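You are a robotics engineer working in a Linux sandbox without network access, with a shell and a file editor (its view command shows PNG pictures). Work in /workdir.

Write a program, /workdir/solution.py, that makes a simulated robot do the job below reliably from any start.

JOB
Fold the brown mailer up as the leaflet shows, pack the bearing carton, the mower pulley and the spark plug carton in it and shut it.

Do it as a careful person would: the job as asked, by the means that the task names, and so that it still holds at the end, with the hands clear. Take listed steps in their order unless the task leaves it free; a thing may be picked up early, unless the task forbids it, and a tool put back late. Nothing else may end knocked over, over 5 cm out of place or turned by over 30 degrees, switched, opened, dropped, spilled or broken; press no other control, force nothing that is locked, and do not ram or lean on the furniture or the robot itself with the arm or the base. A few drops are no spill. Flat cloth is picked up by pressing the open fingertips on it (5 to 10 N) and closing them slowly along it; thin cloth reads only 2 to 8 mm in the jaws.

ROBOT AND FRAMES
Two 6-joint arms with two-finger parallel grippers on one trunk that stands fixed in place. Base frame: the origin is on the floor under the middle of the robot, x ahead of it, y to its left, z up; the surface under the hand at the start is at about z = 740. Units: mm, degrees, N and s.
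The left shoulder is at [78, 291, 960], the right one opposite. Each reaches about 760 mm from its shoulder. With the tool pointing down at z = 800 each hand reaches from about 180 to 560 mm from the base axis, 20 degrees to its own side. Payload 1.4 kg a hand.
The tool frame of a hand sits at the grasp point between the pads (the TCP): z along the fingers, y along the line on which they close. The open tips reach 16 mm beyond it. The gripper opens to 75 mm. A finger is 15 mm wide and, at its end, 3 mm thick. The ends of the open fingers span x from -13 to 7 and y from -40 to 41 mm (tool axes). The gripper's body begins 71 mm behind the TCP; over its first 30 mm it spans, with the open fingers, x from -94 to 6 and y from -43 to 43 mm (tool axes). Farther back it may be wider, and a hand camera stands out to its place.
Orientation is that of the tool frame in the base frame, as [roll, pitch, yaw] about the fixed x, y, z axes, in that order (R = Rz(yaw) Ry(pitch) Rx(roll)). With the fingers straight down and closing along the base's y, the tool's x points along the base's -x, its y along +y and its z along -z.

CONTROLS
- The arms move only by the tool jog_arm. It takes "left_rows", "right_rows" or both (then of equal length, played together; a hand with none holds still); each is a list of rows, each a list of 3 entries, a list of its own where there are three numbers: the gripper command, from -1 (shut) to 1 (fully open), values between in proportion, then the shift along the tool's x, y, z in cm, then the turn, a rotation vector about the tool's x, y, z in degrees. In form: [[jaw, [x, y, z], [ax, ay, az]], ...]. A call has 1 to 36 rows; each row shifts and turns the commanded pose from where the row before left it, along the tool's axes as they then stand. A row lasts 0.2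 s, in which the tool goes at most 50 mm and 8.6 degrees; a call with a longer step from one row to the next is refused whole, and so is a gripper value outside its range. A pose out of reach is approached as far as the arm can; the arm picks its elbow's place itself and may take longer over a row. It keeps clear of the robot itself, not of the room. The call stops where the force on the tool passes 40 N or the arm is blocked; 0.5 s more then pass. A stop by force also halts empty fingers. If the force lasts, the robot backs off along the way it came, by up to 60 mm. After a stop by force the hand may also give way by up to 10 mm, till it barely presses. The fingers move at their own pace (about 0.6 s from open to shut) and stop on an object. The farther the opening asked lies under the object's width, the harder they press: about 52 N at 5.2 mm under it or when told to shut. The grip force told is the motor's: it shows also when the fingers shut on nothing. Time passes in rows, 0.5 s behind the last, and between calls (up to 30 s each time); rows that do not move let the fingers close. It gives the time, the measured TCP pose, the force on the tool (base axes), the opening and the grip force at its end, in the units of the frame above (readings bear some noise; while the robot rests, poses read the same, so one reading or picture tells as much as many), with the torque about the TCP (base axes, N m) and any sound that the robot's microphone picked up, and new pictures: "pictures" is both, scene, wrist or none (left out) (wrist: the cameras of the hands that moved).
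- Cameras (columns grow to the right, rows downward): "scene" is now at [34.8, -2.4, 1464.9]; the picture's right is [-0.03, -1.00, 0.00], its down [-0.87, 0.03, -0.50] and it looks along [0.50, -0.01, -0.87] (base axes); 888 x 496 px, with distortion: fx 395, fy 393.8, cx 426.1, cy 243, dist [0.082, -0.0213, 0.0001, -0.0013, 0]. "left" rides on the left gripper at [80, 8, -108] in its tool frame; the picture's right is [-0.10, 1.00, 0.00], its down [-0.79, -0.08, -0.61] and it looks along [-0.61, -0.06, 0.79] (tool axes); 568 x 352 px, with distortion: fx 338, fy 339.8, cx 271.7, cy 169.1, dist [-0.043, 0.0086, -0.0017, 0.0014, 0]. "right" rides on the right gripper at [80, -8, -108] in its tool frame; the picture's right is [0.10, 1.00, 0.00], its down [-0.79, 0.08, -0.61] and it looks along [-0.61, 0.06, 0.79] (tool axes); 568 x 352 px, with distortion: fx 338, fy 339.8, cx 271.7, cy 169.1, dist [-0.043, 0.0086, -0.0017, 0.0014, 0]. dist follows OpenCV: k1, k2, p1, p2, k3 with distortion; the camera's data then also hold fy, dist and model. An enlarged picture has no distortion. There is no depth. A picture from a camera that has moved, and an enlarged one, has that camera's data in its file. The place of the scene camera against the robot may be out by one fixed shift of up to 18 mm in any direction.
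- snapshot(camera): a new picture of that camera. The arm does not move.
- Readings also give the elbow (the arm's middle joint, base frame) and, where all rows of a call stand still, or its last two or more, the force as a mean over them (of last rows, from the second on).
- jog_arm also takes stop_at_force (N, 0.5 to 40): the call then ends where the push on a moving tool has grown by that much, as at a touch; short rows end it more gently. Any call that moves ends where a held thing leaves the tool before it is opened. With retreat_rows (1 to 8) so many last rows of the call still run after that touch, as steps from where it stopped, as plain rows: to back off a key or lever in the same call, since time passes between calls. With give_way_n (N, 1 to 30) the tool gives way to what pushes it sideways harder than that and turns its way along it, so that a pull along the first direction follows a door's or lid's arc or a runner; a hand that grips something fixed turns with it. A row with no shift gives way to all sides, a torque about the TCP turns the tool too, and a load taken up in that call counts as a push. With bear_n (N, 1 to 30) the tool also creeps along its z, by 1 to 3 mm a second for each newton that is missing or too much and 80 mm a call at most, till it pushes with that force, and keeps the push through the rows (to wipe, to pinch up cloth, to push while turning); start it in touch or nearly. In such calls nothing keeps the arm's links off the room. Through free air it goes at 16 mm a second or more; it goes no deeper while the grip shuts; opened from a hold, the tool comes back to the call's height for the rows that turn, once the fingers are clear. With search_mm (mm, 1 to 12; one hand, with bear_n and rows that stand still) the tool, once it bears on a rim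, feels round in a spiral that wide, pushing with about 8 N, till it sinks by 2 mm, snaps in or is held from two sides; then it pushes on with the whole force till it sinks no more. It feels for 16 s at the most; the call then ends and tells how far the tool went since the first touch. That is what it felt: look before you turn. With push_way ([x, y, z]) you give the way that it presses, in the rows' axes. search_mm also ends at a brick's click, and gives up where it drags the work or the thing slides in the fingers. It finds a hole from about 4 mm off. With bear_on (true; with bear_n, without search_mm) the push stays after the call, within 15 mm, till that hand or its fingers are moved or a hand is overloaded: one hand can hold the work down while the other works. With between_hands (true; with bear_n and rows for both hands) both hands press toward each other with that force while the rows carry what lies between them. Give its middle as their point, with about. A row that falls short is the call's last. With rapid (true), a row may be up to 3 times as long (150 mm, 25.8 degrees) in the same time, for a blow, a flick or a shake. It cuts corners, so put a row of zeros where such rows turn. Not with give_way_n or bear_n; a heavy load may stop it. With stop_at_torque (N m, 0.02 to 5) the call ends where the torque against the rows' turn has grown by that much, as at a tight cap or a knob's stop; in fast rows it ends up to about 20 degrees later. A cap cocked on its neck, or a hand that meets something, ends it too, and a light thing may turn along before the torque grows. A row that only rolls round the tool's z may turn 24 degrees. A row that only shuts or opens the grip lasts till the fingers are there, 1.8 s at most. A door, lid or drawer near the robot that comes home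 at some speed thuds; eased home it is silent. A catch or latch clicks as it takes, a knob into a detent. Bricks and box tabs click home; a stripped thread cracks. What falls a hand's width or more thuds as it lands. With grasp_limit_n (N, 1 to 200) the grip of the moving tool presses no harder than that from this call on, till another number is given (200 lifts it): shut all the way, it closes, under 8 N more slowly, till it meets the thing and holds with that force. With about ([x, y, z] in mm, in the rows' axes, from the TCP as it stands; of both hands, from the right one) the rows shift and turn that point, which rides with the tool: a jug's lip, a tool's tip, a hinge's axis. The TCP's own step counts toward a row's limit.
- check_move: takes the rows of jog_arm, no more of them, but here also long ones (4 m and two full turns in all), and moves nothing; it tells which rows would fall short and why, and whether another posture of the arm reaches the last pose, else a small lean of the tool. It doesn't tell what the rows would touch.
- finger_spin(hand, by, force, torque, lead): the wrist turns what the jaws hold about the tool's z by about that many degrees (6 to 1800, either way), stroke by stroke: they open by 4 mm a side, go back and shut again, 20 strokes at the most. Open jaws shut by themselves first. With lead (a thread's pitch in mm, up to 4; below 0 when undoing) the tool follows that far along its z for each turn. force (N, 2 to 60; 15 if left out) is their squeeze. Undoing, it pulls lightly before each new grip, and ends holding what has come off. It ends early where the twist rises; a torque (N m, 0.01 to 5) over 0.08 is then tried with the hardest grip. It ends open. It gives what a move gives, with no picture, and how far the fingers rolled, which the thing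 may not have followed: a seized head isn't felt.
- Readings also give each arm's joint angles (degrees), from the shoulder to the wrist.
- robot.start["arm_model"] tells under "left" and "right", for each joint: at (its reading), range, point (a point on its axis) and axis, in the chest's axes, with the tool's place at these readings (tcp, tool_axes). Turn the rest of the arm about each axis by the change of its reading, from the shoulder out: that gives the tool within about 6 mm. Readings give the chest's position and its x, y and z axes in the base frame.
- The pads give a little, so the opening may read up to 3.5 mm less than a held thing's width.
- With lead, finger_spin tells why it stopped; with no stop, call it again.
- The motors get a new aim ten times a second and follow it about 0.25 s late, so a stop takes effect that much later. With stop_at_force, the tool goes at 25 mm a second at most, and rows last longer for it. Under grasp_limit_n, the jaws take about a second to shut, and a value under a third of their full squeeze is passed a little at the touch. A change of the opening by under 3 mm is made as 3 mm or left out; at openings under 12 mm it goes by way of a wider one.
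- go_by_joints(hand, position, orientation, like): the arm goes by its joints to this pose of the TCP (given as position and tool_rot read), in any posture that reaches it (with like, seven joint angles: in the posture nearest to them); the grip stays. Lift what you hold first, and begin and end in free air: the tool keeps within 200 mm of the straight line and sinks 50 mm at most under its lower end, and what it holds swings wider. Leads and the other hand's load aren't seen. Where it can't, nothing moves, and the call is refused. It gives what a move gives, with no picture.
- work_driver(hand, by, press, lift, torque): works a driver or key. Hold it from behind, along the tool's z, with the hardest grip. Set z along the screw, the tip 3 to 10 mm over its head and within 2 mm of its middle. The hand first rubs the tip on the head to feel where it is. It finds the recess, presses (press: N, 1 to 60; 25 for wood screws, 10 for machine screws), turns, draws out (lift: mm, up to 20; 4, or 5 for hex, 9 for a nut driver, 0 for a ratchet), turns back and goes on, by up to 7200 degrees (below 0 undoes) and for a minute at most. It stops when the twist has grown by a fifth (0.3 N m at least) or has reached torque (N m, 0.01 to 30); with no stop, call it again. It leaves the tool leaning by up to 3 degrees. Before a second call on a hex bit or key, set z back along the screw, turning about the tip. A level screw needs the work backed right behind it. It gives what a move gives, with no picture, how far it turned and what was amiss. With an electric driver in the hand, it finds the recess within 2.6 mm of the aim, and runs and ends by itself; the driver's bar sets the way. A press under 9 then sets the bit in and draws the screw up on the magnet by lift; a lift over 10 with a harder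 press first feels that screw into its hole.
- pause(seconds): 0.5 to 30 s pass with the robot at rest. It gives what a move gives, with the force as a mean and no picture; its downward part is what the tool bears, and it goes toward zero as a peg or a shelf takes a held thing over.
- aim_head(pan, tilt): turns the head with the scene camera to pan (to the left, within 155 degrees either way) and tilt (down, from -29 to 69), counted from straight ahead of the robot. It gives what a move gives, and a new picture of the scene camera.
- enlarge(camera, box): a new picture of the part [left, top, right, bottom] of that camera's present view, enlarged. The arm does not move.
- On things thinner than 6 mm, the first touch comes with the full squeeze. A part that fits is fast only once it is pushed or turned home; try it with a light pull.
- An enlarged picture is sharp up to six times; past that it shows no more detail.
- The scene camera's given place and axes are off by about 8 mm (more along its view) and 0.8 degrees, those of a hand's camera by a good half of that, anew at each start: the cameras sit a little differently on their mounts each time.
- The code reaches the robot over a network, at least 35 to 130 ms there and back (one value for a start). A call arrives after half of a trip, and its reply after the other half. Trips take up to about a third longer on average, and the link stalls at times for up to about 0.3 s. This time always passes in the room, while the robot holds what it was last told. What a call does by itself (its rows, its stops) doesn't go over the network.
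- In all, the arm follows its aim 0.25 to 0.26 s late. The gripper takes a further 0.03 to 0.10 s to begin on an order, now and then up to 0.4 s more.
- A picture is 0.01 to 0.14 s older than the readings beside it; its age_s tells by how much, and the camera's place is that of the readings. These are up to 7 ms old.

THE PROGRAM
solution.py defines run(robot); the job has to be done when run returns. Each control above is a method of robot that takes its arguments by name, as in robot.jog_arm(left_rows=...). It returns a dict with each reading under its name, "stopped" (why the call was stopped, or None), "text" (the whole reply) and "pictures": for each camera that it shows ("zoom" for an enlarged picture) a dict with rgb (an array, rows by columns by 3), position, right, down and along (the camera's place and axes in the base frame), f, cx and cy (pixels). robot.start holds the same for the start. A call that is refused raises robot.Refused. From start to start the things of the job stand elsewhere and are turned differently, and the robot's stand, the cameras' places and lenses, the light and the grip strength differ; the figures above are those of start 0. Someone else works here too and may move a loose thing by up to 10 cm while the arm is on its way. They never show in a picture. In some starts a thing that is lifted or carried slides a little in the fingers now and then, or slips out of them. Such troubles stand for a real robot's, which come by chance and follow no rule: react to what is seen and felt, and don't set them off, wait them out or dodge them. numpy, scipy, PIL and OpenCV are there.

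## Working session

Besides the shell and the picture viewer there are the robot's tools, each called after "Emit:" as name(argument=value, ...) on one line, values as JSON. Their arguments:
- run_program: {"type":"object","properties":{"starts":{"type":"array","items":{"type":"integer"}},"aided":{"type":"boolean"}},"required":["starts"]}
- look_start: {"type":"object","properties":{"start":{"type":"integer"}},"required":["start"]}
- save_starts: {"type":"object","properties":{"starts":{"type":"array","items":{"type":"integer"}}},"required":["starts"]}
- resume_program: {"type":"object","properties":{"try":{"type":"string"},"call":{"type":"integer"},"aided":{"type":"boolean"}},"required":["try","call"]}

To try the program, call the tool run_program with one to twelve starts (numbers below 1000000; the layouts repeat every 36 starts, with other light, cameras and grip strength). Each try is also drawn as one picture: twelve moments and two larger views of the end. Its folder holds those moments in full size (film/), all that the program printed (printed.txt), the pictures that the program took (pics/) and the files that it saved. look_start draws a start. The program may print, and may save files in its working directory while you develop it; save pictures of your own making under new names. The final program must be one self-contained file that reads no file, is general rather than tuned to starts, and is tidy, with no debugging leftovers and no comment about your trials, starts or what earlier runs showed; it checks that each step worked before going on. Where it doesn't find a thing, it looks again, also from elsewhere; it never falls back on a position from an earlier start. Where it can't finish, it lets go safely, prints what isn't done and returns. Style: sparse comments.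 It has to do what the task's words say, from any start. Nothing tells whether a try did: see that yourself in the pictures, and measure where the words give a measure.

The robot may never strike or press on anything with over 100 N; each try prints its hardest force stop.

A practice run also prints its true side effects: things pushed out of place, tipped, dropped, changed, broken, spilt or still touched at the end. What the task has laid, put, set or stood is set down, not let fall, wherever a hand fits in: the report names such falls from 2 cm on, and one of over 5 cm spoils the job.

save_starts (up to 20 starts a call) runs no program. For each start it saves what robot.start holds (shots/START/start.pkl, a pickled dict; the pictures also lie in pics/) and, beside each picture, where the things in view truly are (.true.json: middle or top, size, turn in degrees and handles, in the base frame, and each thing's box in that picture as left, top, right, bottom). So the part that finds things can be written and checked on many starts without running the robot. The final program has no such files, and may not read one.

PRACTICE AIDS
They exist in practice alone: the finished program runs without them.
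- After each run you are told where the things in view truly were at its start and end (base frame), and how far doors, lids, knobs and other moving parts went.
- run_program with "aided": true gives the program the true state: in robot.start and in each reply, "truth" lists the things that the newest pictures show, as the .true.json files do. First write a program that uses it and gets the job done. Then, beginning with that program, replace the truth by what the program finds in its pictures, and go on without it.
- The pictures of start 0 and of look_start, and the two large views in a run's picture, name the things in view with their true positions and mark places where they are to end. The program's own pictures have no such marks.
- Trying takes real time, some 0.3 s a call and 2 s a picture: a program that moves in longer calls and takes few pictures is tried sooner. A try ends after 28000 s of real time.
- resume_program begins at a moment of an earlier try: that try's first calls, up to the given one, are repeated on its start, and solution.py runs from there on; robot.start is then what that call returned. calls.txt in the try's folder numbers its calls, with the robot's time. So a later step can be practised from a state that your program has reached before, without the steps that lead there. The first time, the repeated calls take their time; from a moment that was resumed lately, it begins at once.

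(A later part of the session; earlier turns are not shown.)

Emit:
run_program(starts=[0,1,2,3,4,12], aided=true)

```text
start 0: the program ran to its end; ended at 731 s after 470 calls; force stops 0; side effects: spares box left front ear is still touched; spares box left back ear is still touched; picture: runs/072_start0/film.png
truly, at the start (base frame, mm): brown mailer middle [388.0, -12.0, 741.0], turned -94.0 degrees; bearing carton middle [376.0, 309.0, 748.0], turned 115.0 degrees; brown mailer inside top [392.0, -12.0, 743.0], turned -94.0 degrees; mower pulley middle [463.0, -324.0, 748.0], turned 122.0 degrees; spark plug carton middle [600.0, 239.0, 749.0], turned 174.0 degrees; brown mailer right front ear middle [280.0, -140.0, 741.0], turned to -0.0 degrees (shut 90.0, open 0.0); brown mailer right outer wall middle [378.0, -154.0, 741.0], turned to 0.0 degrees (shut 90.0, open 0.0); brown mailer right wall top middle [375.0, -190.0, 741.0], turned to 0.0 degrees (shut 90.0, open 0.0); brown mailer left front ear middle [298.0, 129.0, 741.0], turned to -0.0 degrees (shut 90.0, open 0.0); brown mailer right inner wall middle [373.0, -227.0, 741.0], turned to 0.0 degrees (shut 90.0, open 0.0); brown mailer front wall middle [288.0, -5.0, 741.0], turned to 0.0 degrees (shut 90.0, open 0.0); brown mailer left outer wall middle [397.0, 130.0, 741.0], turned to 0.0 degrees (shut 90.0, open 0.0); brown mailer left wall top middle [400.0, 166.0, 741.0], turned to 0.0 degrees (shut 90.0, open 0.0); brown mailer left inner wall middle [403.0, 203.0, 741.0], turned to 0.0 degrees (shut 90.0, open 0.0); brown mailer right back ear middle [477.0, -154.0, 741.0], turned to 0.0 degrees (shut 90.0, open 0.0); brown mailer back wall middle [487.0, -19.0, 741.0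], turned to -0.0 degrees (shut 90.0, open 0.0)
truly, at the end (base frame, mm): brown mailer middle [438.0, 4.0, 741.0], turned -85.0 degrees; brown mailer inside top [442.0, 4.0, 743.0], turned -85.0 degrees; mower pulley middle [456.0, -467.0, 748.0], turned 108.0 degrees; spark plug carton middle [560.0, 468.0, 749.0], turned -160.0 degrees; brown mailer left back ear middle [465.0, 113.0, 773.0], turned to 86.0 degrees (shut 90.0, open 0.0); brown mailer left front ear middle [389.0, 107.0, 777.0], turned to 85.5 degrees (shut 90.0, open 0.0); brown mailer left outer wall middle [426.0, 145.0, 742.0], turned to 0.3 degrees (shut 90.0, open 0.0); brown mailer right inner wall middle [450.0, -134.0, 814.0], turned to 67.9 degrees (shut 90.0, open 0.0); brown mailer left wall top middle [423.0, 182.0, 742.0], turned to -0.0 degrees (shut 90.0, open 0.0); brown mailer right front ear middle [407.0, -105.0, 777.0], turned to 89.0 degrees (shut 90.0, open 0.0); brown mailer right wall top middle [452.0, -156.0, 788.0], turned to 27.2 degrees (shut 90.0, open 0.0); brown mailer right lid wing middle [522.0, -112.0, 874.0], turned to -3.3 degrees (shut 90.0, open 0.0); brown mailer left inner wall middle [420.0, 218.0, 742.0], turned to 0.1 degrees (shut 90.0, open 0.0); brown mailer right outer wall middle [449.0, -130.0, 763.0], turned to 40.1 degrees (shut 90.0, open 0.0); brown mailer right back ear middle [483.0, -99.0, 773.0], turned to 88.0 degrees (shut 90.0, open 0.0); brown mailer back wall middle [504.0, 9.0, 775.0], turned to 91.4 degrees (shut 90.0, open 0.0)
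truly, parts that move: brown mailer right front ear turns from 90 (shut) to 0 (open) degrees: -0 at the start, -10.1 to 150.7 on the way, 89 at the end; brown mailer right outer wall turns from 90 (shut) to 0 (open) degrees: 0 at the start, -4.2 to 90.5 on the way, 40.1 at the end; brown mailer right wall top turns from 90 (shut) to 0 (open) degrees: 0 at the start, -1.1 to 55.6 on the way, 27.2 at the end; brown mailer left front ear turns from 90 (shut) to 0 (open) degrees: -0 at the start, -10.8 to 141.1 on the way, 85.5 at the end; brown mailer right inner wall turns from 90 (shut) to 0 (open) degrees: 0 at the start, -0.8 to 123.6 on the way, 67.9 at the end; brown mailer front wall turns from 90 (shut) to 0 (open) degrees: 0 at the start, -3.2 to 136.3 on the way, 83.4 at the end; brown mailer left outer wall turns from 90 (shut) to 0 (open) degrees: 0 at the start, -1 to 8.3 on the way, 0.3 at the end; brown mailer left wall top turns from 90 (shut) to 0 (open) degrees: 0 at the start, -0.6 to 1 on the way, -0 at the end
FAILED in the right side the right wall did not click home

start 1: the program ran to its end; ended at 712 s after 454 calls; force stops 0; side effects: spares box left front ear is still touched; spares box left back ear is still touched; picture: runs/072_start1/film.png
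truly, at the start (base frame, mm): brown mailer middle [429.0, 109.0, 741.0], turned 107.0 degrees; bearing carton middle [343.0, 512.0, 748.0], turned -20.0 degrees; brown mailer inside top [425.0, 108.0, 743.0], turned 107.0 degrees; mower pulley middle [234.0, -258.0, 748.0], turned 72.0 degrees; spark plug carton middle [298.0, 371.0, 749.0], turned 16.0 degrees; brown mailer right inner wall middle [365.0, 314.0, 741.0], turned to 0.0 degrees (shut 90.0, open 0.0); brown mailer right wall top middle [376.0, 280.0, 741.0], turned to 0.0 degrees (shut 90.0, open 0.0); brown mailer right outer wall middle [387.0, 244.0, 741.0], turned to 0.0 degrees (shut 90.0, open 0.0); brown mailer right back ear middle [294.0, 208.0, 741.0], turned to 0.0 degrees (shut 90.0, open 0.0); brown mailer right front ear middle [483.0, 267.0, 741.0], turned to -0.0 degrees (shut 90.0, open 0.0); brown mailer right lid wing middle [202.0, 166.0, 741.0], turned to 0.0 degrees (shut 90.0, open 0.0); brown mailer back wall middle [333.0, 79.0, 741.0], turned to -0.0 degrees (shut 90.0, open 0.0); brown mailer left lid wing middle [274.0, -67.0, 741.0], turned to 0.0 degrees (shut 90.0, open 0.0); brown mailer front wall middle [524.0, 138.0, 741.0], turned to 0.0 degrees (shut 90.0, open 0.0); brown mailer lid middle [239.0, 50.0, 741.0], turned to -0.0 degrees (shut 90.0, open 0.0); brown mailer left back ear middle [374.0, -49.0, 741.0], turned to 0.0 degrees (shut 90.0, open 0.0)
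truly, at the end (base frame, mm): brown mailer middle [433.0, 13.0, 741.0], turned -89.0 degrees; bearing carton middle [343.0, 512.0, 748.0], turned -20.0 degrees; brown mailer inside top [437.0, 13.0, 743.0], turned -89.0 degrees; mower pulley middle [293.0, -469.0, 748.0], turned 22.0 degrees; spark plug carton middle [362.0, 431.0, 749.0], turned 22.0 degrees; brown mailer left front ear middle [392.0, 116.0, 776.0], turned to 91.8 degrees (shut 90.0, open 0.0); brown mailer left back ear middle [469.0, 118.0, 775.0], turned to 91.4 degrees (shut 90.0, open 0.0); brown mailer left outer wall middle [431.0, 155.0, 742.0], turned to 0.6 degrees (shut 90.0, open 0.0); brown mailer right wall top middle [435.0, -92.0, 810.0], turned to 69.7 degrees (shut 90.0, open 0.0); brown mailer left wall top middle [430.0, 192.0, 742.0], turned to -0.0 degrees (shut 90.0, open 0.0); brown mailer right front ear middle [396.0, -93.0, 776.0], turned to 89.6 degrees (shut 90.0, open 0.0); brown mailer right inner wall middle [435.0, -88.0, 778.0], turned to 108.4 degrees (shut 90.0, open 0.0); brown mailer right outer wall middle [435.0, -95.0, 775.0], turned to 89.8 degrees (shut 90.0, open 0.0); brown mailer right lid wing middle [513.0, -107.0, 874.0], turned to -10.2 degrees (shut 90.0, open 0.0); brown mailer left inner wall middle [429.0, 228.0, 743.0], turned to 0.1 degrees (shut 90.0, open 0.0); brown mailer left lid wing middle [505.0, 136.0, 874.0], turned to -0.5 degrees (shut 90.0, open 0.0)
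truly, parts that move: brown mailer right inner wall turns from 90 (shut) to 0 (open) degrees: 0 at the start, -0.5 to 109.9 on the way, 108.4 at the end; brown mailer right wall top turns from 90 (shut) to 0 (open) degrees: 0 at the start, -0.6 to 98.5 on the way, 69.7 at the end; brown mailer right outer wall turns from 90 (shut) to 0 (open) degrees: 0 at the start, -4.7 to 90.4 on the way, 89.8 at the end; brown mailer right back ear turns from 90 (shut) to 0 (open) degrees: 0 at the start, -29.7 to 144.2 on the way, 90.2 at the end; brown mailer right front ear turns from 90 (shut) to 0 (open) degrees: -0 at the start, -18.4 to 150.9 on the way, 89.6 at the end; brown mailer right lid wing turns from 90 (shut) to 0 (open) degrees: 0 at the start, -31.7 to 0.1 on the way, -10.2 at the end; brown mailer back wall turns from 90 (shut) to 0 (open) degrees: -0 at the start, -0.5 to 148.5 on the way, 87.5 at the end; brown mailer left lid wing turns from 90 (shut) to 0 (open) degrees: 0 at the start, -0.5 to 0.1 on the way, -0.5 at the end
FAILED in the right side the right wall did not click home

start 2: the program ran to its end; ended at 675 s after 419 calls; force stops 0; side effects: spares box left front ear is still touched; spares box left back ear is still touched; picture: runs/072_start2/film.png
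truly, at the start (base frame, mm): brown mailer middle [371.0, -79.0, 741.0], turned -80.0 degrees; bearing carton middle [492.0, 233.0, 748.0], turned -120.0 degrees; brown mailer inside top [375.0, -79.0, 743.0], turned -80.0 degrees; mower pulley middle [397.0, -492.0, 748.0], turned -57.0 degrees; spark plug carton middle [383.0, 245.0, 749.0], turned 13.0 degrees; brown mailer left front ear middle [251.0, 37.0, 741.0], turned to -0.0 degrees (shut 90.0, open 0.0); brown mailer left outer wall middle [347.0, 61.0, 741.0], turned to 0.0 degrees (shut 90.0, open 0.0); brown mailer left wall top middle [341.0, 97.0, 741.0], turned to 0.0 degrees (shut 90.0, open 0.0); brown mailer left inner wall middle [335.0, 133.0, 741.0], turned to 0.0 degrees (shut 90.0, open 0.0); brown mailer right front ear middle [297.0, -229.0, 741.0], turned to -0.0 degrees (shut 90.0, open 0.0); brown mailer front wall middle [273.0, -96.0, 741.0], turned to 0.0 degrees (shut 90.0, open 0.0); brown mailer right outer wall middle [396.0, -219.0, 741.0], turned to 0.0 degrees (shut 90.0, open 0.0); brown mailer right wall top middle [402.0, -256.0, 741.0], turned to 0.0 degrees (shut 90.0, open 0.0); brown mailer left back ear middle [446.0, 70.0, 741.0], turned to 0.0 degrees (shut 90.0, open 0.0); brown mailer right inner wall middle [408.0, -291.0, 741.0], turned to 0.0 degrees (shut 90.0, open 0.0); brown mailer right back ear middle [492.0, -195.0, 741.0], turned to 0.0 degrees (shut 90.0, open 0.0)
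truly, at the end (base frame, mm): brown mailer middle [428.0, 24.0, 741.0], turned -93.0 degrees; bearing carton middle [527.0, 474.0, 748.0], turned -93.0 degrees; brown mailer inside top [432.0, 23.0, 743.0], turned -93.0 degrees; brown mailer left back ear middle [471.0, 125.0, 774.0], turned to 92.0 degrees (shut 90.0, open 0.0); brown mailer left front ear middle [394.0, 129.0, 776.0], turned to 92.6 degrees (shut 90.0, open 0.0); brown mailer left outer wall middle [436.0, 165.0, 742.0], turned to 0.3 degrees (shut 90.0, open 0.0); brown mailer right inner wall middle [421.0, -116.0, 816.0], turned to 66.4 degrees (shut 90.0, open 0.0); brown mailer left wall top middle [438.0, 202.0, 742.0], turned to -0.0 degrees (shut 90.0, open 0.0); brown mailer right front ear middle [383.0, -80.0, 776.0], turned to 88.2 degrees (shut 90.0, open 0.0); brown mailer right wall top middle [420.0, -137.0, 788.0], turned to 25.5 degrees (shut 90.0, open 0.0); brown mailer right lid wing middle [492.0, -102.0, 875.0], turned to -2.1 degrees (shut 90.0, open 0.0); brown mailer right outer wall middle [421.0, -110.0, 763.0], turned to 40.2 degrees (shut 90.0, open 0.0); brown mailer left inner wall middle [440.0, 239.0, 742.0], turned to 0.0 degrees (shut 90.0, open 0.0); brown mailer right back ear middle [459.0, -84.0, 774.0], turned to 87.6 degrees (shut 90.0, open 0.0); brown mailer back wall middle [495.0, 20.0, 775.0], turned to 89.2 degrees (shut 90.0, open 0.0); brown mailer front wall middle [359.0, 27.0, 775.0], turned to 84.9 degrees (shut 90.0, open 0.0)
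truly, parts that move: brown mailer left front ear turns from 90 (shut) to 0 (open) degrees: -0 at the start, -11.7 to 143.1 on the way, 92.6 at the end; brown mailer left outer wall turns from 90 (shut) to 0 (open) degrees: 0 at the start, -8.1 to 7.6 on the way, 0.3 at the end; brown mailer left wall top turns from 90 (shut) to 0 (open) degrees: 0 at the start, -0.1 to 2.3 on the way, -0 at the end; brown mailer left inner wall turns from 90 (shut) to 0 (open) degrees: 0 at the start, 0 to 3.8 on the way, 0 at the end; brown mailer right front ear turns from 90 (shut) to 0 (open) degrees: -0 at the start, -9.5 to 152.1 on the way, 88.2 at the end; brown mailer front wall turns from 90 (shut) to 0 (open) degrees: 0 at the start, -1.6 to 135.6 on the way, 84.9 at the end; brown mailer right outer wall turns from 90 (shut) to 0 (open) degrees: 0 at the start, -2.4 to 90.4 on the way, 40.2 at the end; brown mailer right wall top turns from 90 (shut) to 0 (open) degrees: 0 at the start, -0.5 to 50.4 on the way, 25.5 at the end
FAILED in the right side the right wall did not click home

start 3: the program ran to its end; ended at 983 s after 640 calls; force stops 0; side effects: none; picture: runs/072_start3/film.png
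truly, at the start (base frame, mm): brown mailer middle [335.0, 138.0, 741.0], turned -98.0 degrees; bearing carton middle [560.0, 487.0, 748.0], turned 74.0 degrees; brown mailer inside top [339.0, 138.0, 743.0], turned -98.0 degrees; mower pulley middle [289.0, -176.0, 748.0], turned 104.0 degrees; spark plug carton middle [519.0, 373.0, 749.0], turned 127.0 degrees; brown mailer left front ear middle [257.0, 286.0, 741.0], turned to -0.0 degrees (shut 90.0, open 0.0); brown mailer right outer wall middle [315.0, -2.0, 741.0], turned to 0.0 degrees (shut 90.0, open 0.0); brown mailer right front ear middle [219.0, 18.0, 741.0], turned to -0.0 degrees (shut 90.0, open 0.0); brown mailer right wall top middle [310.0, -39.0, 741.0], turned to 0.0 degrees (shut 90.0, open 0.0); brown mailer right inner wall middle [305.0, -75.0, 741.0], turned to 0.0 degrees (shut 90.0, open 0.0); brown mailer left outer wall middle [355.0, 279.0, 741.0], turned to 0.0 degrees (shut 90.0, open 0.0); brown mailer left wall top middle [360.0, 315.0, 741.0], turned to 0.0 degrees (shut 90.0, open 0.0); brown mailer left inner wall middle [366.0, 351.0, 741.0], turned to 0.0 degrees (shut 90.0, open 0.0); brown mailer right back ear middle [414.0, -9.0, 741.0], turned to 0.0 degrees (shut 90.0, open 0.0); brown mailer front wall middle [237.0, 152.0, 741.0], turned to 0.0 degrees (shut 90.0, open 0.0); brown mailer left back ear middle [452.0, 258.0, 741.0], turned to 0.0 degrees (shut 90.0, open 0.0)
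truly, at the end (base frame, mm): brown mailer middle [399.0, -17.0, 741.0], turned -84.0 degrees; bearing carton middle [398.0, 38.0, 751.0], turned 6.0 degrees; brown mailer right wall top middle [411.0, -121.0, 808.0], turned to 91.8 degrees (shut 90.0, open 0.0); brown mailer left wall top middle [388.0, 88.0, 809.0], turned to 87.0 degrees (shut 90.0, open 0.0); brown mailer right front ear middle [374.0, -125.0, 774.0], turned to 89.6 degrees (shut 90.0, open 0.0); brown mailer right outer wall middle [411.0, -125.0, 775.0], turned to 89.6 degrees (shut 90.0, open 0.0); brown mailer right inner wall middle [410.0, -118.0, 775.0], turned to 87.6 degrees (shut 90.0, open 0.0); brown mailer right lid wing middle [409.0, -108.0, 782.0], turned to 102.7 degrees (shut 90.0, open 0.0); brown mailer left outer wall middle [388.0, 91.0, 775.0], turned to 89.6 degrees (shut 90.0, open 0.0); brown mailer left front ear middle [352.0, 84.0, 774.0], turned to 89.6 degrees (shut 90.0, open 0.0); brown mailer left inner wall middle [389.0, 84.0, 776.0], turned to 92.4 degrees (shut 90.0, open 0.0); brown mailer left lid wing middle [390.0, 74.0, 782.0], turned to 103.2 degrees (shut 90.0, open 0.0); brown mailer lid middle [400.0, -17.0, 806.0], turned to 90.9 degrees (shut 90.0, open 0.0); brown mailer front wall middle [333.0, -24.0, 775.0], turned to 89.2 degrees (shut 90.0, open 0.0); brown mailer tuck flap middle [336.0, -24.0, 774.0], turned to 88.7 degrees (shut 90.0, open 0.0); brown mailer back wall middle [465.0, -10.0, 775.0], turned to 91.1 degrees (shut 90.0, open 0.0)
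truly, parts that move: brown mailer left front ear turns from 90 (shut) to 0 (open) degrees: -0 at the start, -29.2 to 151.1 on the way, 89.6 at the end; brown mailer right outer wall turns from 90 (shut) to 0 (open) degrees: 0 at the start, -13.6 to 90.4 on the way, 89.6 at the end; brown mailer right front ear turns from 90 (shut) to 0 (open) degrees: -0 at the start, -30 to 150.6 on the way, 89.6 at the end; brown mailer right wall top turns from 90 (shut) to 0 (open) degrees: 0 at the start, -0.2 to 99.5 on the way, 91.8 at the end; brown mailer right inner wall turns from 90 (shut) to 0 (open) degrees: 0 at the start, -0.2 to 108.8 on the way, 87.6 at the end; brown mailer left outer wall turns from 90 (shut) to 0 (open) degrees: 0 at the start, -2.2 to 90.4 on the way, 89.6 at the end; brown mailer left wall top turns from 90 (shut) to 0 (open) degrees: 0 at the start, -1.3 to 99.5 on the way, 87 at the end; brown mailer left inner wall turns from 90 (shut) to 0 (open) degrees: 0 at the start, -1 to 99.6 on the way, 92.4 at the end
DONE

start 4: the program ran to its end; ended at 1051 s after 648 calls; force stops 0; side effects: none; picture: runs/072_start4/film.png
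truly, at the start (base frame, mm): brown mailer middle [380.0, 22.0, 741.0], turned -113.0 degrees; bearing carton middle [474.0, 450.0, 748.0], turned 149.0 degrees; brown mailer inside top [384.0, 21.0, 743.0], turned -113.0 degrees; mower pulley middle [439.0, -238.0, 748.0], turned -97.0 degrees; spark plug carton middle [417.0, 341.0, 749.0], turned 128.0 degrees; brown mailer right outer wall middle [325.0, -108.0, 741.0], turned to 0.0 degrees (shut 90.0, open 0.0); brown mailer left front ear middle [342.0, 185.0, 741.0], turned to -0.0 degrees (shut 90.0, open 0.0); brown mailer right wall top middle [310.0, -142.0, 741.0], turned to 0.0 degrees (shut 90.0, open 0.0); brown mailer right front ear middle [237.0, -63.0, 741.0], turned to -0.0 degrees (shut 90.0, open 0.0); brown mailer right inner wall middle [296.0, -176.0, 741.0], turned to 0.0 degrees (shut 90.0, open 0.0); brown mailer right back ear middle [419.0, -141.0, 741.0], turned to 0.0 degrees (shut 90.0, open 0.0); brown mailer left wall top middle [450.0, 187.0, 741.0], turned to 0.0 degrees (shut 90.0, open 0.0); brown mailer left outer wall middle [436.0, 153.0, 741.0], turned to 0.0 degrees (shut 90.0, open 0.0); brown mailer left inner wall middle [465.0, 220.0, 741.0], turned to 0.0 degrees (shut 90.0, open 0.0); brown mailer front wall middle [289.0, 61.0, 741.0], turned to 0.0 degrees (shut 90.0, open 0.0); brown mailer back wall middle [473.0, -17.0, 741.0], turned to -0.0 degrees (shut 90.0, open 0.0)
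truly, at the end (base frame, mm): brown mailer middle [411.0, -8.0, 741.0], turned -86.0 degrees; bearing carton middle [410.0, 42.0, 751.0], turned 95.0 degrees; brown mailer left wall top middle [403.0, 97.0, 809.0], turned to 87.3 degrees (shut 90.0, open 0.0); brown mailer right wall top middle [419.0, -113.0, 808.0], turned to 94.4 degrees (shut 90.0, open 0.0); brown mailer right front ear middle [382.0, -116.0, 774.0], turned to 89.6 degrees (shut 90.0, open 0.0); brown mailer left outer wall middle [403.0, 100.0, 775.0], turned to 89.6 degrees (shut 90.0, open 0.0); brown mailer left front ear middle [366.0, 94.0, 774.0], turned to 89.6 degrees (shut 90.0, open 0.0); brown mailer right outer wall middle [419.0, -117.0, 775.0], turned to 89.6 degrees (shut 90.0, open 0.0); brown mailer left inner wall middle [404.0, 93.0, 776.0], turned to 92.1 degrees (shut 90.0, open 0.0); brown mailer right inner wall middle [418.0, -109.0, 775.0], turned to 85.0 degrees (shut 90.0, open 0.0); brown mailer right lid wing middle [418.0, -99.0, 782.0], turned to 103.1 degrees (shut 90.0, open 0.0); brown mailer left lid wing middle [404.0, 83.0, 782.0], turned to 103.2 degrees (shut 90.0, open 0.0); brown mailer lid middle [411.0, -8.0, 806.0], turned to 90.9 degrees (shut 90.0, open 0.0); brown mailer front wall middle [344.0, -13.0, 775.0], turned to 89.2 degrees (shut 90.0, open 0.0); brown mailer tuck flap middle [347.0, -13.0, 774.0], turned to 88.7 degrees (shut 90.0, open 0.0); brown mailer back wall middle [477.0, -3.0, 775.0], turned to 91.1 degrees (shut 90.0, open 0.0)
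truly, parts that move: brown mailer right outer wall turns from 90 (shut) to 0 (open) degrees: 0 at the start, -1.2 to 90.4 on the way, 89.6 at the end; brown mailer left front ear turns from 90 (shut) to 0 (open) degrees: -0 at the start, -16.6 to 150.5 on the way, 89.6 at the end; brown mailer right wall top turns from 90 (shut) to 0 (open) degrees: 0 at the start, -0.6 to 99.1 on the way, 94.4 at the end; brown mailer right front ear turns from 90 (shut) to 0 (open) degrees: -0 at the start, -17 to 150.8 on the way, 89.6 at the end; brown mailer right inner wall turns from 90 (shut) to 0 (open) degrees: 0 at the start, -0.4 to 99.2 on the way, 85 at the end; brown mailer right back ear turns from 90 (shut) to 0 (open) degrees: 0 at the start, -25.3 to 144.5 on the way, 89.6 at the end; brown mailer left wall top turns from 90 (shut) to 0 (open) degrees: 0 at the start, -0.6 to 99.6 on the way, 87.3 at the end; brown mailer left outer wall turns from 90 (shut) to 0 (open) degrees: 0 at the start, -4 to 90.4 on the way, 89.6 at the end
DONE

start 12: the program ran to its end; ended at 368 s after 260 calls; force stops 0; side effects: spares box right inner is still touched; picture: runs/072_start12/film.png
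truly, at the start (base frame, mm): brown mailer middle [451.0, -38.0, 741.0], turned -122.0 degrees; bearing carton middle [418.0, 362.0, 748.0], turned -17.0 degrees; brown mailer inside top [454.0, -40.0, 743.0], turned -122.0 degrees; mower pulley middle [528.0, -384.0, 748.0], turned -104.0 degrees; spark plug carton middle [711.0, 186.0, 749.0], turned 78.0 degrees; brown mailer right outer wall middle [376.0, -159.0, 741.0], turned to 0.0 degrees (shut 90.0, open 0.0); brown mailer right wall top middle [357.0, -190.0, 741.0], turned to 0.0 degrees (shut 90.0, open 0.0); brown mailer right inner wall middle [338.0, -221.0, 741.0], turned to 0.0 degrees (shut 90.0, open 0.0); brown mailer right front ear middle [296.0, -101.0, 741.0], turned to -0.0 degrees (shut 90.0, open 0.0); brown mailer right back ear middle [464.0, -205.0, 741.0], turned to 0.0 degrees (shut 90.0, open 0.0); brown mailer front wall middle [366.0, 15.0, 741.0], turned to 0.0 degrees (shut 90.0, open 0.0); brown mailer back wall middle [536.0, -91.0, 741.0], turned to -0.0 degrees (shut 90.0, open 0.0); brown mailer right lid wing middle [556.0, -247.0, 741.0], turned to 0.0 degrees (shut 90.0, open 0.0); brown mailer left front ear middle [438.0, 129.0, 741.0], turned to -0.0 degrees (shut 90.0, open 0.0); brown mailer lid middle [620.0, -142.0, 741.0], turned to -0.0 degrees (shut 90.0, open 0.0); brown mailer left outer wall middle [526.0, 83.0, 741.0], turned to 0.0 degrees (shut 90.0, open 0.0)
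truly, at the end (base frame, mm): brown mailer middle [443.0, -7.0, 742.0], turned -91.0 degrees; bearing carton middle [419.0, 464.0, 748.0], turned -3.0 degrees; brown mailer inside top [447.0, -7.0, 743.0], turned -91.0 degrees; mower pulley middle [522.0, -477.0, 748.0], turned -115.0 degrees; spark plug carton middle [543.0, 462.0, 755.0], turned 96.0 degrees; brown mailer right inner wall middle [439.0, -222.0, 741.0], turned to 0.3 degrees (shut 90.0, open 0.0); brown mailer right wall top middle [440.0, -186.0, 742.0], turned to 0.1 degrees (shut 90.0, open 0.0); brown mailer left back ear middle [529.0, 125.0, 771.0], turned to -18.6 degrees (shut 90.0, open 0.0); brown mailer right outer wall middle [441.0, -149.0, 742.0], turned to -0.4 degrees (shut 90.0, open 0.0); brown mailer left inner wall middle [447.0, 208.0, 742.0], turned to 0.1 degrees (shut 90.0, open 0.0); brown mailer left wall top middle [446.0, 172.0, 742.0], turned to -0.1 degrees (shut 90.0, open 0.0); brown mailer left lid wing middle [541.0, 114.0, 871.0], turned to 0.1 degrees (shut 90.0, open 0.0); brown mailer left outer wall middle [446.0, 135.0, 742.0], turned to 0.1 degrees (shut 90.0, open 0.0); brown mailer right front ear middle [342.0, -140.0, 743.0], turned to 0.6 degrees (shut 90.0, open 0.0); brown mailer right back ear middle [524.0, -142.0, 771.0], turned to -18.1 degrees (shut 90.0, open 0.0); brown mailer right lid wing middle [538.0, -130.0, 872.0], turned to -1.0 degrees (shut 90.0, open 0.0)
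truly, parts that move: brown mailer right outer wall turns from 90 (shut) to 0 (open) degrees: 0 at the start, -0.5 to 0.7 on the way, -0.4 at the end; brown mailer right wall top turns from 90 (shut) to 0 (open) degrees: 0 at the start, -0.1 to 0.1 on the way, 0.1 at the end; brown mailer right inner wall turns from 90 (shut) to 0 (open) degrees: 0 at the start, 0 to 0.3 on the way, 0.3 at the end; brown mailer right front ear turns from 90 (shut) to 0 (open) degrees: -0 at the start, -0 to 0.6 on the way, 0.6 at the end; brown mailer right back ear turns from 90 (shut) to 0 (open) degrees: 0 at the start, -42.7 to 50.5 on the way, -18.1 at the end; brown mailer front wall turns from 90 (shut) to 0 (open) degrees: 0 at the start, 0 to 0.8 on the way, 0.8 at the end; brown mailer back wall turns from 90 (shut) to 0 (open) degrees: -0 at the start, -0.9 to 152.3 on the way, 77 at the end; brown mailer right lid wing turns from 90 (shut) to 0 (open) degrees: 0 at the start, -16.1 to 0.1 on the way, -1 at the end
FAILED in the back ears a panel could not be gripped
```

View /workdir/runs/072_start3/film.png

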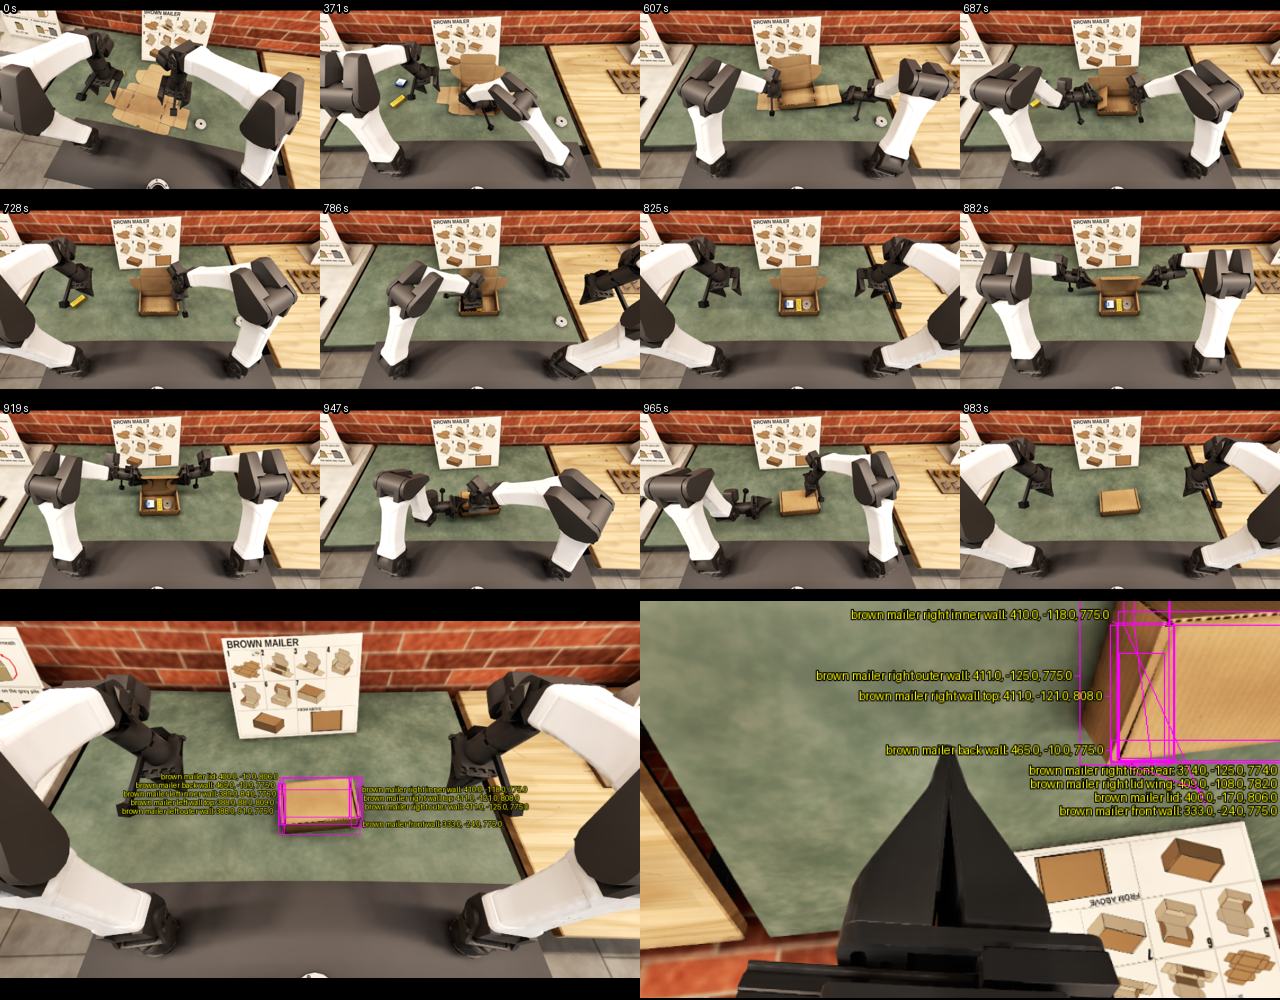

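```bash
cd /workdir; for s in 0 1 2 3; do echo "=== $s"; sed -n '/== the front ears/,/== the right side\|FAILED/p' runs/072_start$s/log.txt | grep -v "saw\|flute"; done
```

```text
=== 0
== the front ears #312 535s (11,-1,1,0/0)
tilt #381 639s (0,-1,0,0/0) R[107,33,50 e1,0,-2 w2] back=72
tilt #384 640s (0,0,1,0/0) R[108,22,42 e1,1,-1 w2] back=85
tilt #392 648s (1,-1,1,0/0) L[-106,-34,50 e-1,0,-1 w2] lfe=89
tilt #395 649s (0,-1,1,0/0) L[-107,-27,44 e-2,1,-1 w2] front=84
astride #405 660s (0,-1,1,0/0) L[-106,6,21 e0,-1,-2 w2] front=76
held #410 666s (0,0,1,0/0) L[-105,5,21 e0,-2,-2 w2]
under #415 671s (3,10,16,4/8) L[-108,10,20 e0,3,-1 w2] R[231,-2,14 e3,3,2 w0] lfe=85 lo=8
press #417 676s (2,10,1,5/1) L[-110,4,16 e38,51,33 w2] R[230,-2,14 e2,3,2 w0] back=89 lbe=85 lo=1 ri=5 ro=10 rt=5
90 #420 681s (0,-1,1,0/0) R[122,-26,97 e2,2,4 w68] ro=87
top #422 684s (0,-1,0,0/0) R[92,-12,74 e3,9,14 w69] rfe=93 ri=13 ro=90 rt=34
roll #425 687s (-3,-1,0,-1/0) R[80,-15,56 e12,15,6 w57] rbe=90 rfe=97 ri=45 rt=51
 >> stopped in row 6 (right hand): the held thing left the tool
roll #430 692s (-7,-2,0,-2/0) R[77,-15,43 e22,2,6 w44] lbe=90 lfe=90 rfe=92 ri=96 rt=33
 >> stopped in row 1 (right hand): the held thing left the tool
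 >> stopped in row 9 (right hand): the held thing left the tool
roll #436 698s (0,1,0,0/0) R[86,-6,31 e17,9,17 w41] ri=106 rt=36
roll #439 701s (0,-1,0,0/0) R[102,-7,28 e-9,8,15 w18] front=80 rfe=90 ri=118 rt=49
shut #441 702s (0,-1,0,0/0) R[104,-7,26 e-7,7,14 w8] ri=124 rt=56
open #444 706s (1,-1,0,1/0) R[100,-5,87 e-5,-5,-8 w34] ri=72 ro=63 rt=29
apex #451 712s (0,0,0,0/0) R[98,-10,70 e-19,15,34 w0] rfe=97 ri=84 ro=55 rt=32
apex #459 720s (0,-1,1,0/0) R[104,18,38 e-19,22,23 w0] lid=-14 rbe=87 rfe=90 ri=69 ro=36 rt=28
apex #467 728s (0,-1,0,0/0) R[106,-30,64 e-16,26,37 w0] back=91 front=83 lbe=86 lfe=85 ro=40
FAILED the right wall did not click home
=== 1
== the front ears #345 592s (3,3,0,0/0)
tilt #368 620s (1,1,1,0/0) R[107,31,51 e0,-1,0 w2] rbe=89
tilt #371 621s (1,1,1,0/0) R[107,21,44 e0,1,0 w2] back=85
tilt #380 630s (1,0,1,0/0) L[-106,-27,44 e0,0,-2 w2]
astride #389 640s (1,0,1,0/0) L[-106,8,23 e-1,1,0 w2]
held #394 646s (3,4,1,2/0) L[-106,8,23 e-1,1,0 w2] rbe=86
under #401 653s (2,7,15,3/8) L[-110,10,22 e-1,3,-1 w2] R[229,-4,16 e1,1,4 w0] lfe=86 lo=8
press #403 658s (1,6,1,3/0) L[-111,6,20 e38,52,36 w2] R[229,-5,16 e1,0,4 w0] lo=1 ri=4 ro=9 rt=5
90 #406 663s (1,1,0,0/0) R[124,-18,98 e1,2,5 w68] rbe=89 ro=85 rt=8
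top #408 666s (1,1,0,0/0) R[90,-13,77 e1,8,17 w68] ri=13 ro=90 rt=32
roll #411 669s (-2,-1,0,-1/0) R[80,-15,56 e13,14,6 w56] rt=80
roll #414 672s (-2,-2,0,-2/0) R[81,-16,43 e26,1,7 w44] lfe=91 ri=32 rt=94
 >> stopped in row 8 (right hand): the held thing left the tool
roll #419 677s (-1,1,0,0/0) R[85,-8,23 e16,6,9 w41] ri=47 rt=98
 >> stopped in row 10 (right hand): the held thing left the tool
roll #423 682s (1,1,0,0/0) R[106,-5,21 e-6,8,8 w8] ri=110 rt=70
shut #425 683s (1,1,0,0/0) R[106,-6,20 e-5,8,8 w8]
open #428 686s (1,1,0,0/0) R[104,-4,90 e-1,-4,-5 w34]
apex #435 692s (0,0,0,1/0) R[103,-5,69 e-15,20,32 w0]
apex #443 701s (1,0,0,0/0) R[96,19,42 e-29,21,25 w0] lid=-8
apex #451 710s (1,1,0,0/0) R[106,-29,70 e-19,24,43 w0] lid=-6
FAILED the right wall did not click home
=== 2
== the front ears #310 548s (-1,-1,0,-1/0)
tilt #333 576s (0,1,1,0/0) R[106,33,50 e1,-1,-2 w2]
tilt #336 578s (0,1,1,0/0) R[106,21,42 e0,1,-1 w2] back=86
tilt #344 587s (0,1,1,0/0) L[-107,-34,52 e-2,0,0 w2] lfe=90
tilt #347 589s (0,0,1,-1/1) L[-107,-27,47 e-1,0,1 w2] front=84
astride #356 600s (0,0,1,-1/0) L[-106,7,22 e-1,0,-1 w2] front=76
held #361 606s (0,1,1,0/0) L[-106,6,21 e-1,-1,-2 w2] lbe=89
under #366 612s (1,6,14,2/7) L[-109,9,21 e-1,2,-1 w2] R[228,-3,11 e0,2,0 w0] lfe=86 lo=7
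press #368 617s (0,8,1,3/0) L[-112,5,18 e32,54,35 w2] R[228,-4,11 e0,1,-1 w0] lo=1 ri=4 ro=9 rt=5
90 #371 622s (-2,-2,1,-1/0) R[123,-21,94 e1,1,1 w68] ro=86 rt=7
top #373 626s (-2,-2,0,-1/0) R[89,-14,74 e-2,7,14 w68] rbe=90 rfe=94 ri=13 ro=90 rt=35
roll #376 628s (-5,-2,0,-2/0) R[79,-16,55 e9,10,3 w55] lfe=90 ri=55 rt=45
 >> stopped in row 4 (right hand): the held thing left the tool
 >> stopped in row 6 (right hand): the held thing left the tool
roll #382 636s (-7,2,0,-2/0) R[77,-11,46 e23,2,6 w43] lbe=92 lfe=93 ri=98 rt=30
roll #385 639s (0,1,0,0/0) R[85,-6,36 e17,5,21 w43] back=88 ri=104
roll #388 642s (-1,1,0,0/0) R[98,-4,35 e-14,9,22 w21] front=80 rfe=90 ri=117 rt=42
shut #390 644s (-1,1,0,0/0) R[101,-4,35 e-11,9,22 w15] rt=50
open #393 647s (-1,1,1,0/0) R[101,-5,88 e-4,-5,-7 w34] rbe=88 ri=73 ro=63 rt=28
apex #400 654s (0,1,0,0/0) R[102,-8,71 e-19,14,34 w0] ri=86 ro=50 rt=32
apex #408 663s (0,1,0,0/0) R[97,27,70 e-32,25,52 w0] lid=-10 rfe=96 ro=46
apex #416 672s (0,1,0,0/0) R[106,-29,65 e-23,21,37 w0] front=85 rfe=88 ri=67 ro=40 rt=26
FAILED the right wall did not click home
=== 3
== the front ears #307 550s (2,1,0,0/0)
tilt #330 574s (0,0,0,0/0) R[107,32,49 e1,0,-2 w2]
tilt #333 576s (1,1,0,0/0) R[107,23,42 e1,1,-1 w2] back=86
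tilt #342 583s (0,0,1,0/0) L[-105,-22,44 e2,1,1 w2]
tilt #345 584s (0,0,1,0/0) L[-105,-24,47 e2,2,2 w2] front=85
astride #355 595s (0,0,1,1/0) L[-104,9,25 e1,2,2 w2]
held #360 601s (0,1,3,1/2) L[-104,9,25 e1,2,2 w2]
under #365 607s (3,6,20,2/11) L[-107,11,25 e2,4,0 w2] R[229,-5,11 e2,1,-1 w0] lo=10
press #367 611s (4,2,2,2/1) L[-107,4,21 e41,51,35 w2] R[230,-4,11 e2,1,-1 w0] lfe=86 lo=1 ri=4 ro=9 rt=4
90 #370 616s (0,-1,1,0/1) R[126,-2,92 e2,1,0 w68] lfe=90 ro=85 rt=7
top #372 620s (-10,-13,1,-6/0) R[93,-12,72 e1,8,11 w69] lbe=96 lfe=97 ri=13 ro=90 rt=25
roll #375 623s (-7,-8,0,-4/0) R[77,-14,57 e6,6,-1 w58] lbe=100 lfe=104 rt=81
roll #378 625s (-8,-7,0,-5/0) R[77,-12,42 e27,-5,-4 w45] back=88 lbe=105 lfe=111 ri=28 rt=100
 >> stopped in row 4 (right hand): the held thing left the tool
 >> stopped in row 4 (right hand): the held thing left the tool
roll #385 632s (-6,0,0,-2/0) R[82,-3,25 e18,4,4 w42] lbe=110 lfe=114 ri=44
roll #388 634s (-3,-1,0,0/0) R[101,-1,23 e-12,8,8 w9] ri=109 rt=71
shut #390 636s (-3,-1,0,0/0) R[101,-1,23 e-12,8,8 w9]
open #393 639s (-3,-1,0,0/0) R[103,-3,90 e-2,-2,-5 w33] ri=99 rt=80
 >> heard: click, click
apex #400 645s (0,0,0,0/0) R[103,-9,70 e-23,3,28 w0] ri=94 rt=86
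== the right side #406 654s (-1,-7,0,-6/0) front=88 lbe=88 lfe=90
```

```bash
cd /workdir; for s in 0 2 3; do echo "=== $s"; sed -n '/== the back ears/,/== the front ears/p' runs/072_start$s/log.txt | grep -v "saw\|squeeze"|cut -c1-190; done; grep -h "flute" runs/072_start[0-4]/log.txt | tr '\n' ' '
```

```text
=== 0
== the back ears #195 304s (0,5,0,1/0)
 >> left hand OOR: row 18 (row 18: the arm would meet the other arm; short by 5.0 mm and 2.0 degrees)
rolled #206 322s (-1,-1,1,0/0) L[-128,-99,20 e-15,24,50 w58] lfe=40
 >> left hand OOR: row 1 (row 1: the arm would meet the other arm; short by 5.0 mm and 2.0 degrees)
rolled #220 348s (1,-1,1,0/0) R[124,-100,26 e21,22,63 w55] rfe=51
pinch #231 363s (0,-6,6,1/5) L[-122,-111,28 e9,-6,4 w3] R[124,-110,27 e-8,-6,3 w3] front=-3 lfe=36 rfe=38
regrip #239 384s (-1,7,8,1/6) L[-126,-79,48 e5,1,5 w3] R[127,-78,49 e-5,2,6 w3] front=31
over #243 391s (0,6,7,0/5) L[-132,-41,38 e7,2,6 w3] R[132,-39,40 e-8,4,8 w3] front=131 lfe=-10 rfe=-10
one hand #250 407s (-1,-3,6,0/5) L[-133,-49,38 e6,3,5 w3] R[51,-52,47 e0,0,0 w0] back=72 rfe=0
on wall #252 410s (-6,2,5,3/2) L[-135,-49,35 e4,2,3 w3] R[54,-43,24 e-15,10,17 w0] front=136 rfe=-3
let go #255 413s (-38,24,13,-1/10) R[58,-45,18 e-11,8,11 w0] front=96 lfe=-7 rfe=1
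flat #260 429s (-95,75,54,-2/53) R[68,-56,0 e-10,7,32 w0] front=53 lfe=54 lo=6 rfe=7
up #263 434s (-95,73,55,-2/55)
  flute front 97.5 0.07
== the front wall #267 438s (-94,69,85,-1/59) back=84 front=60 lfe=50 lo=1
ear #282 456s (2,-5,4,5/3) L[-147,-60,38 e2,-1,0 w2] front=93 lfe=23
turned #284 462s (1,-21,7,-9/3) L[-68,-46,37 e-2,0,-1 w2] back=77 front=88 lfe=141 ro=-4
in #290 487s (9,5,0,7/0) front=76 lfe=82 ro=0
ear #302 503s (1,-1,1,0/0) R[150,-60,38 e2,0,-1 w2] front=91
turned #304 508s (2,0,1,0/0) R[68,-42,38 e2,3,-1 w2] rfe=151
in #310 532s (11,-1,1,0/0) front=76 rfe=88
== the front ears #312 535s (11,-1,1,0/0)
=== 2
== the back ears #191 310s (0,6,0,0/0)
 >> left hand OOR: row 18 (row 18: the arm would meet the other arm; short by 5.0 mm and 2.0 degrees)
rolled #203 330s (0,0,1,0/0) L[-119,-102,12 e-6,21,41 w36] lfe=4
 >> left hand OOR: row 1 (row 1: the arm would meet the other arm; short by 5.0 mm and 2.0 degrees)
rolled #218 359s (1,1,1,0/0) R[123,-100,24 e21,20,62 w55] rfe=50
pinch #229 375s (10,-5,7,1/3) L[-123,-108,29 e8,-4,5 w3] R[127,-109,26 e-5,-4,2 w2] lfe=39 rfe=37
regrip #237 392s (6,2,6,3/4) L[-126,-78,47 e5,2,4 w3] R[130,-82,45 e-2,-2,1 w2] front=35
over #241 399s (10,7,7,-2/5) L[-134,-43,37 e5,0,4 w3] R[134,-39,40 e-5,4,8 w2] front=131 lfe=-11 rfe=-10
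one hand #248 416s (0,0,6,-1/5) L[-144,-53,37 e4,2,4 w3] R[40,-50,48 e-1,1,1 w0] back=73 rfe=0
on wall #250 419s (-4,7,5,2/2) L[-145,-53,34 e3,1,2 w3] R[54,-43,21 e-16,10,14 w0] front=136 lfe=-9 rfe=-3
let go #253 422s (-34,25,14,-2/12) R[56,-45,17 e-13,8,10 w0] front=89 lfe=-4 rfe=2
flat #258 439s (-71,82,32,-10/28) R[70,-59,-1 e-8,3,30 w0] front=40 lfe=53 lo=8 rfe=7
up #261 445s (-71,82,32,-10/28)
  flute front 60.0 0.09
== the front wall #265 449s (-73,59,42,-11/24) lo=1
ear #279 468s (6,8,2,5/1) L[-149,-59,37 e0,1,-2 w2] front=89 lfe=13
turned #281 473s (-6,-17,1,-8/0) L[-70,-43,33 e-4,3,-5 w2] lfe=143
in #287 498s (-24,-10,1,-5/0) front=75 lfe=84
ear #300 515s (2,-4,1,-2/0) R[147,-60,37 e-3,-1,-2 w2] front=92 rfe=18
turned #302 521s (0,0,4,0/2) R[66,-49,38 e0,-3,0 w2] front=88 li=4 lo=-8 rfe=152
in #308 545s (-1,-1,0,-1/0) front=76 li=0 lo=0 rfe=90
== the front ears #310 548s (-1,-1,0,-1/0)
=== 3
== the back ears #200 327s (2,8,0,1/0)
 >> left hand OOR: row 18 (row 18: the arm would meet the other arm; short by 5.0 mm and 2.0 degrees)
rolled #211 346s (0,0,1,0/0) L[-126,-100,21 e-13,23,50 w55] lfe=39
 >> left hand OOR: row 1 (row 1: the arm would meet the other arm; short by 5.0 mm and 2.0 degrees)
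rolled #224 371s (0,1,1,0/0) R[121,-99,25 e20,22,62 w56] rfe=51
pinch #235 387s (2,-5,7,0/5) L[-122,-113,29 e10,-8,5 w3] R[123,-112,27 e-9,-7,3 w2] front=-4 lfe=36 rfe=38
 >> left hand OOR: row 1 (row 1: the arm can't take that pose from this posture; short by 0.0 mm and 3.0 degrees)
regrip #243 408s (-1,8,7,1/5) L[-126,-81,48 e5,-1,4 w3] R[127,-80,47 e-5,0,3 w3] front=31
over #247 415s (2,5,7,0/4) L[-132,-41,40 e7,3,8 w3] R[132,-39,37 e-7,4,4 w3] front=132 lfe=-7 rfe=-12
one hand #255 432s (-1,-2,6,0/4) L[-134,-48,39 e6,3,7 w3] R[50,-51,45 e1,0,-1 w0] back=75 rfe=-1
on wall #257 435s (-5,3,4,3/2) L[-136,-48,35 e4,3,2 w3] R[51,-37,29 e-19,16,23 w0] front=137
let go #260 438s (-5,6,0,3/0) R[52,-38,27 e-17,15,21 w0] front=134 lfe=-1
flat #265 453s (-5,6,0,3/0) R[52,-35,17 e-26,28,49 w0] front=149 lfe=-29 rfe=-30
up #268 459s (-4,7,1,3/0) front=88 lfe=-8 rfe=-5
  flute front 88.0 0.28
== the front wall #272 463s (1,0,0,0/0)
ear #281 477s (0,0,1,0/0) L[-145,-61,39 e4,-1,0 w2] front=91 lfe=8
turned #283 483s (0,1,7,0/3) L[-70,-46,41 e-4,-1,2 w2] lfe=151 lo=3 ri=6 ro=-14 rt=4
in #289 507s (-1,1,0,0/0) front=88 lfe=88 lo=0 ri=0 ro=0 rt=-0
ear #297 519s (1,0,1,0/0) R[149,-59,39 e0,0,0 w2] front=91 rfe=8
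turned #299 524s (1,1,1,0/0) R[68,-44,38 e1,1,0 w2] rfe=150
in #305 548s (2,1,0,0/0) front=88 rfe=89
== the front ears #307 550s (2,1,0,0/0)
  flute front 97.5 0.07   flute front 76.0 0.27   flute front 76.0 0.27   flute front 85.0 0.27   flute front 84.5 0.26   flute front 85.0 0.27   flute front 85.0 0.29   flute front 60.0 0.09   flute front 75.5 0.30   flute front 75.5 0.30   flute front 85.0 0.29   flute front 88.0 0.28   flute front 88.5 0.29   flute front 88.5 0.29   flute front 85.5 0.29   flute front 85.0 0.26   flute front 85.0 0.27   flute front 85.0 0.28 
```

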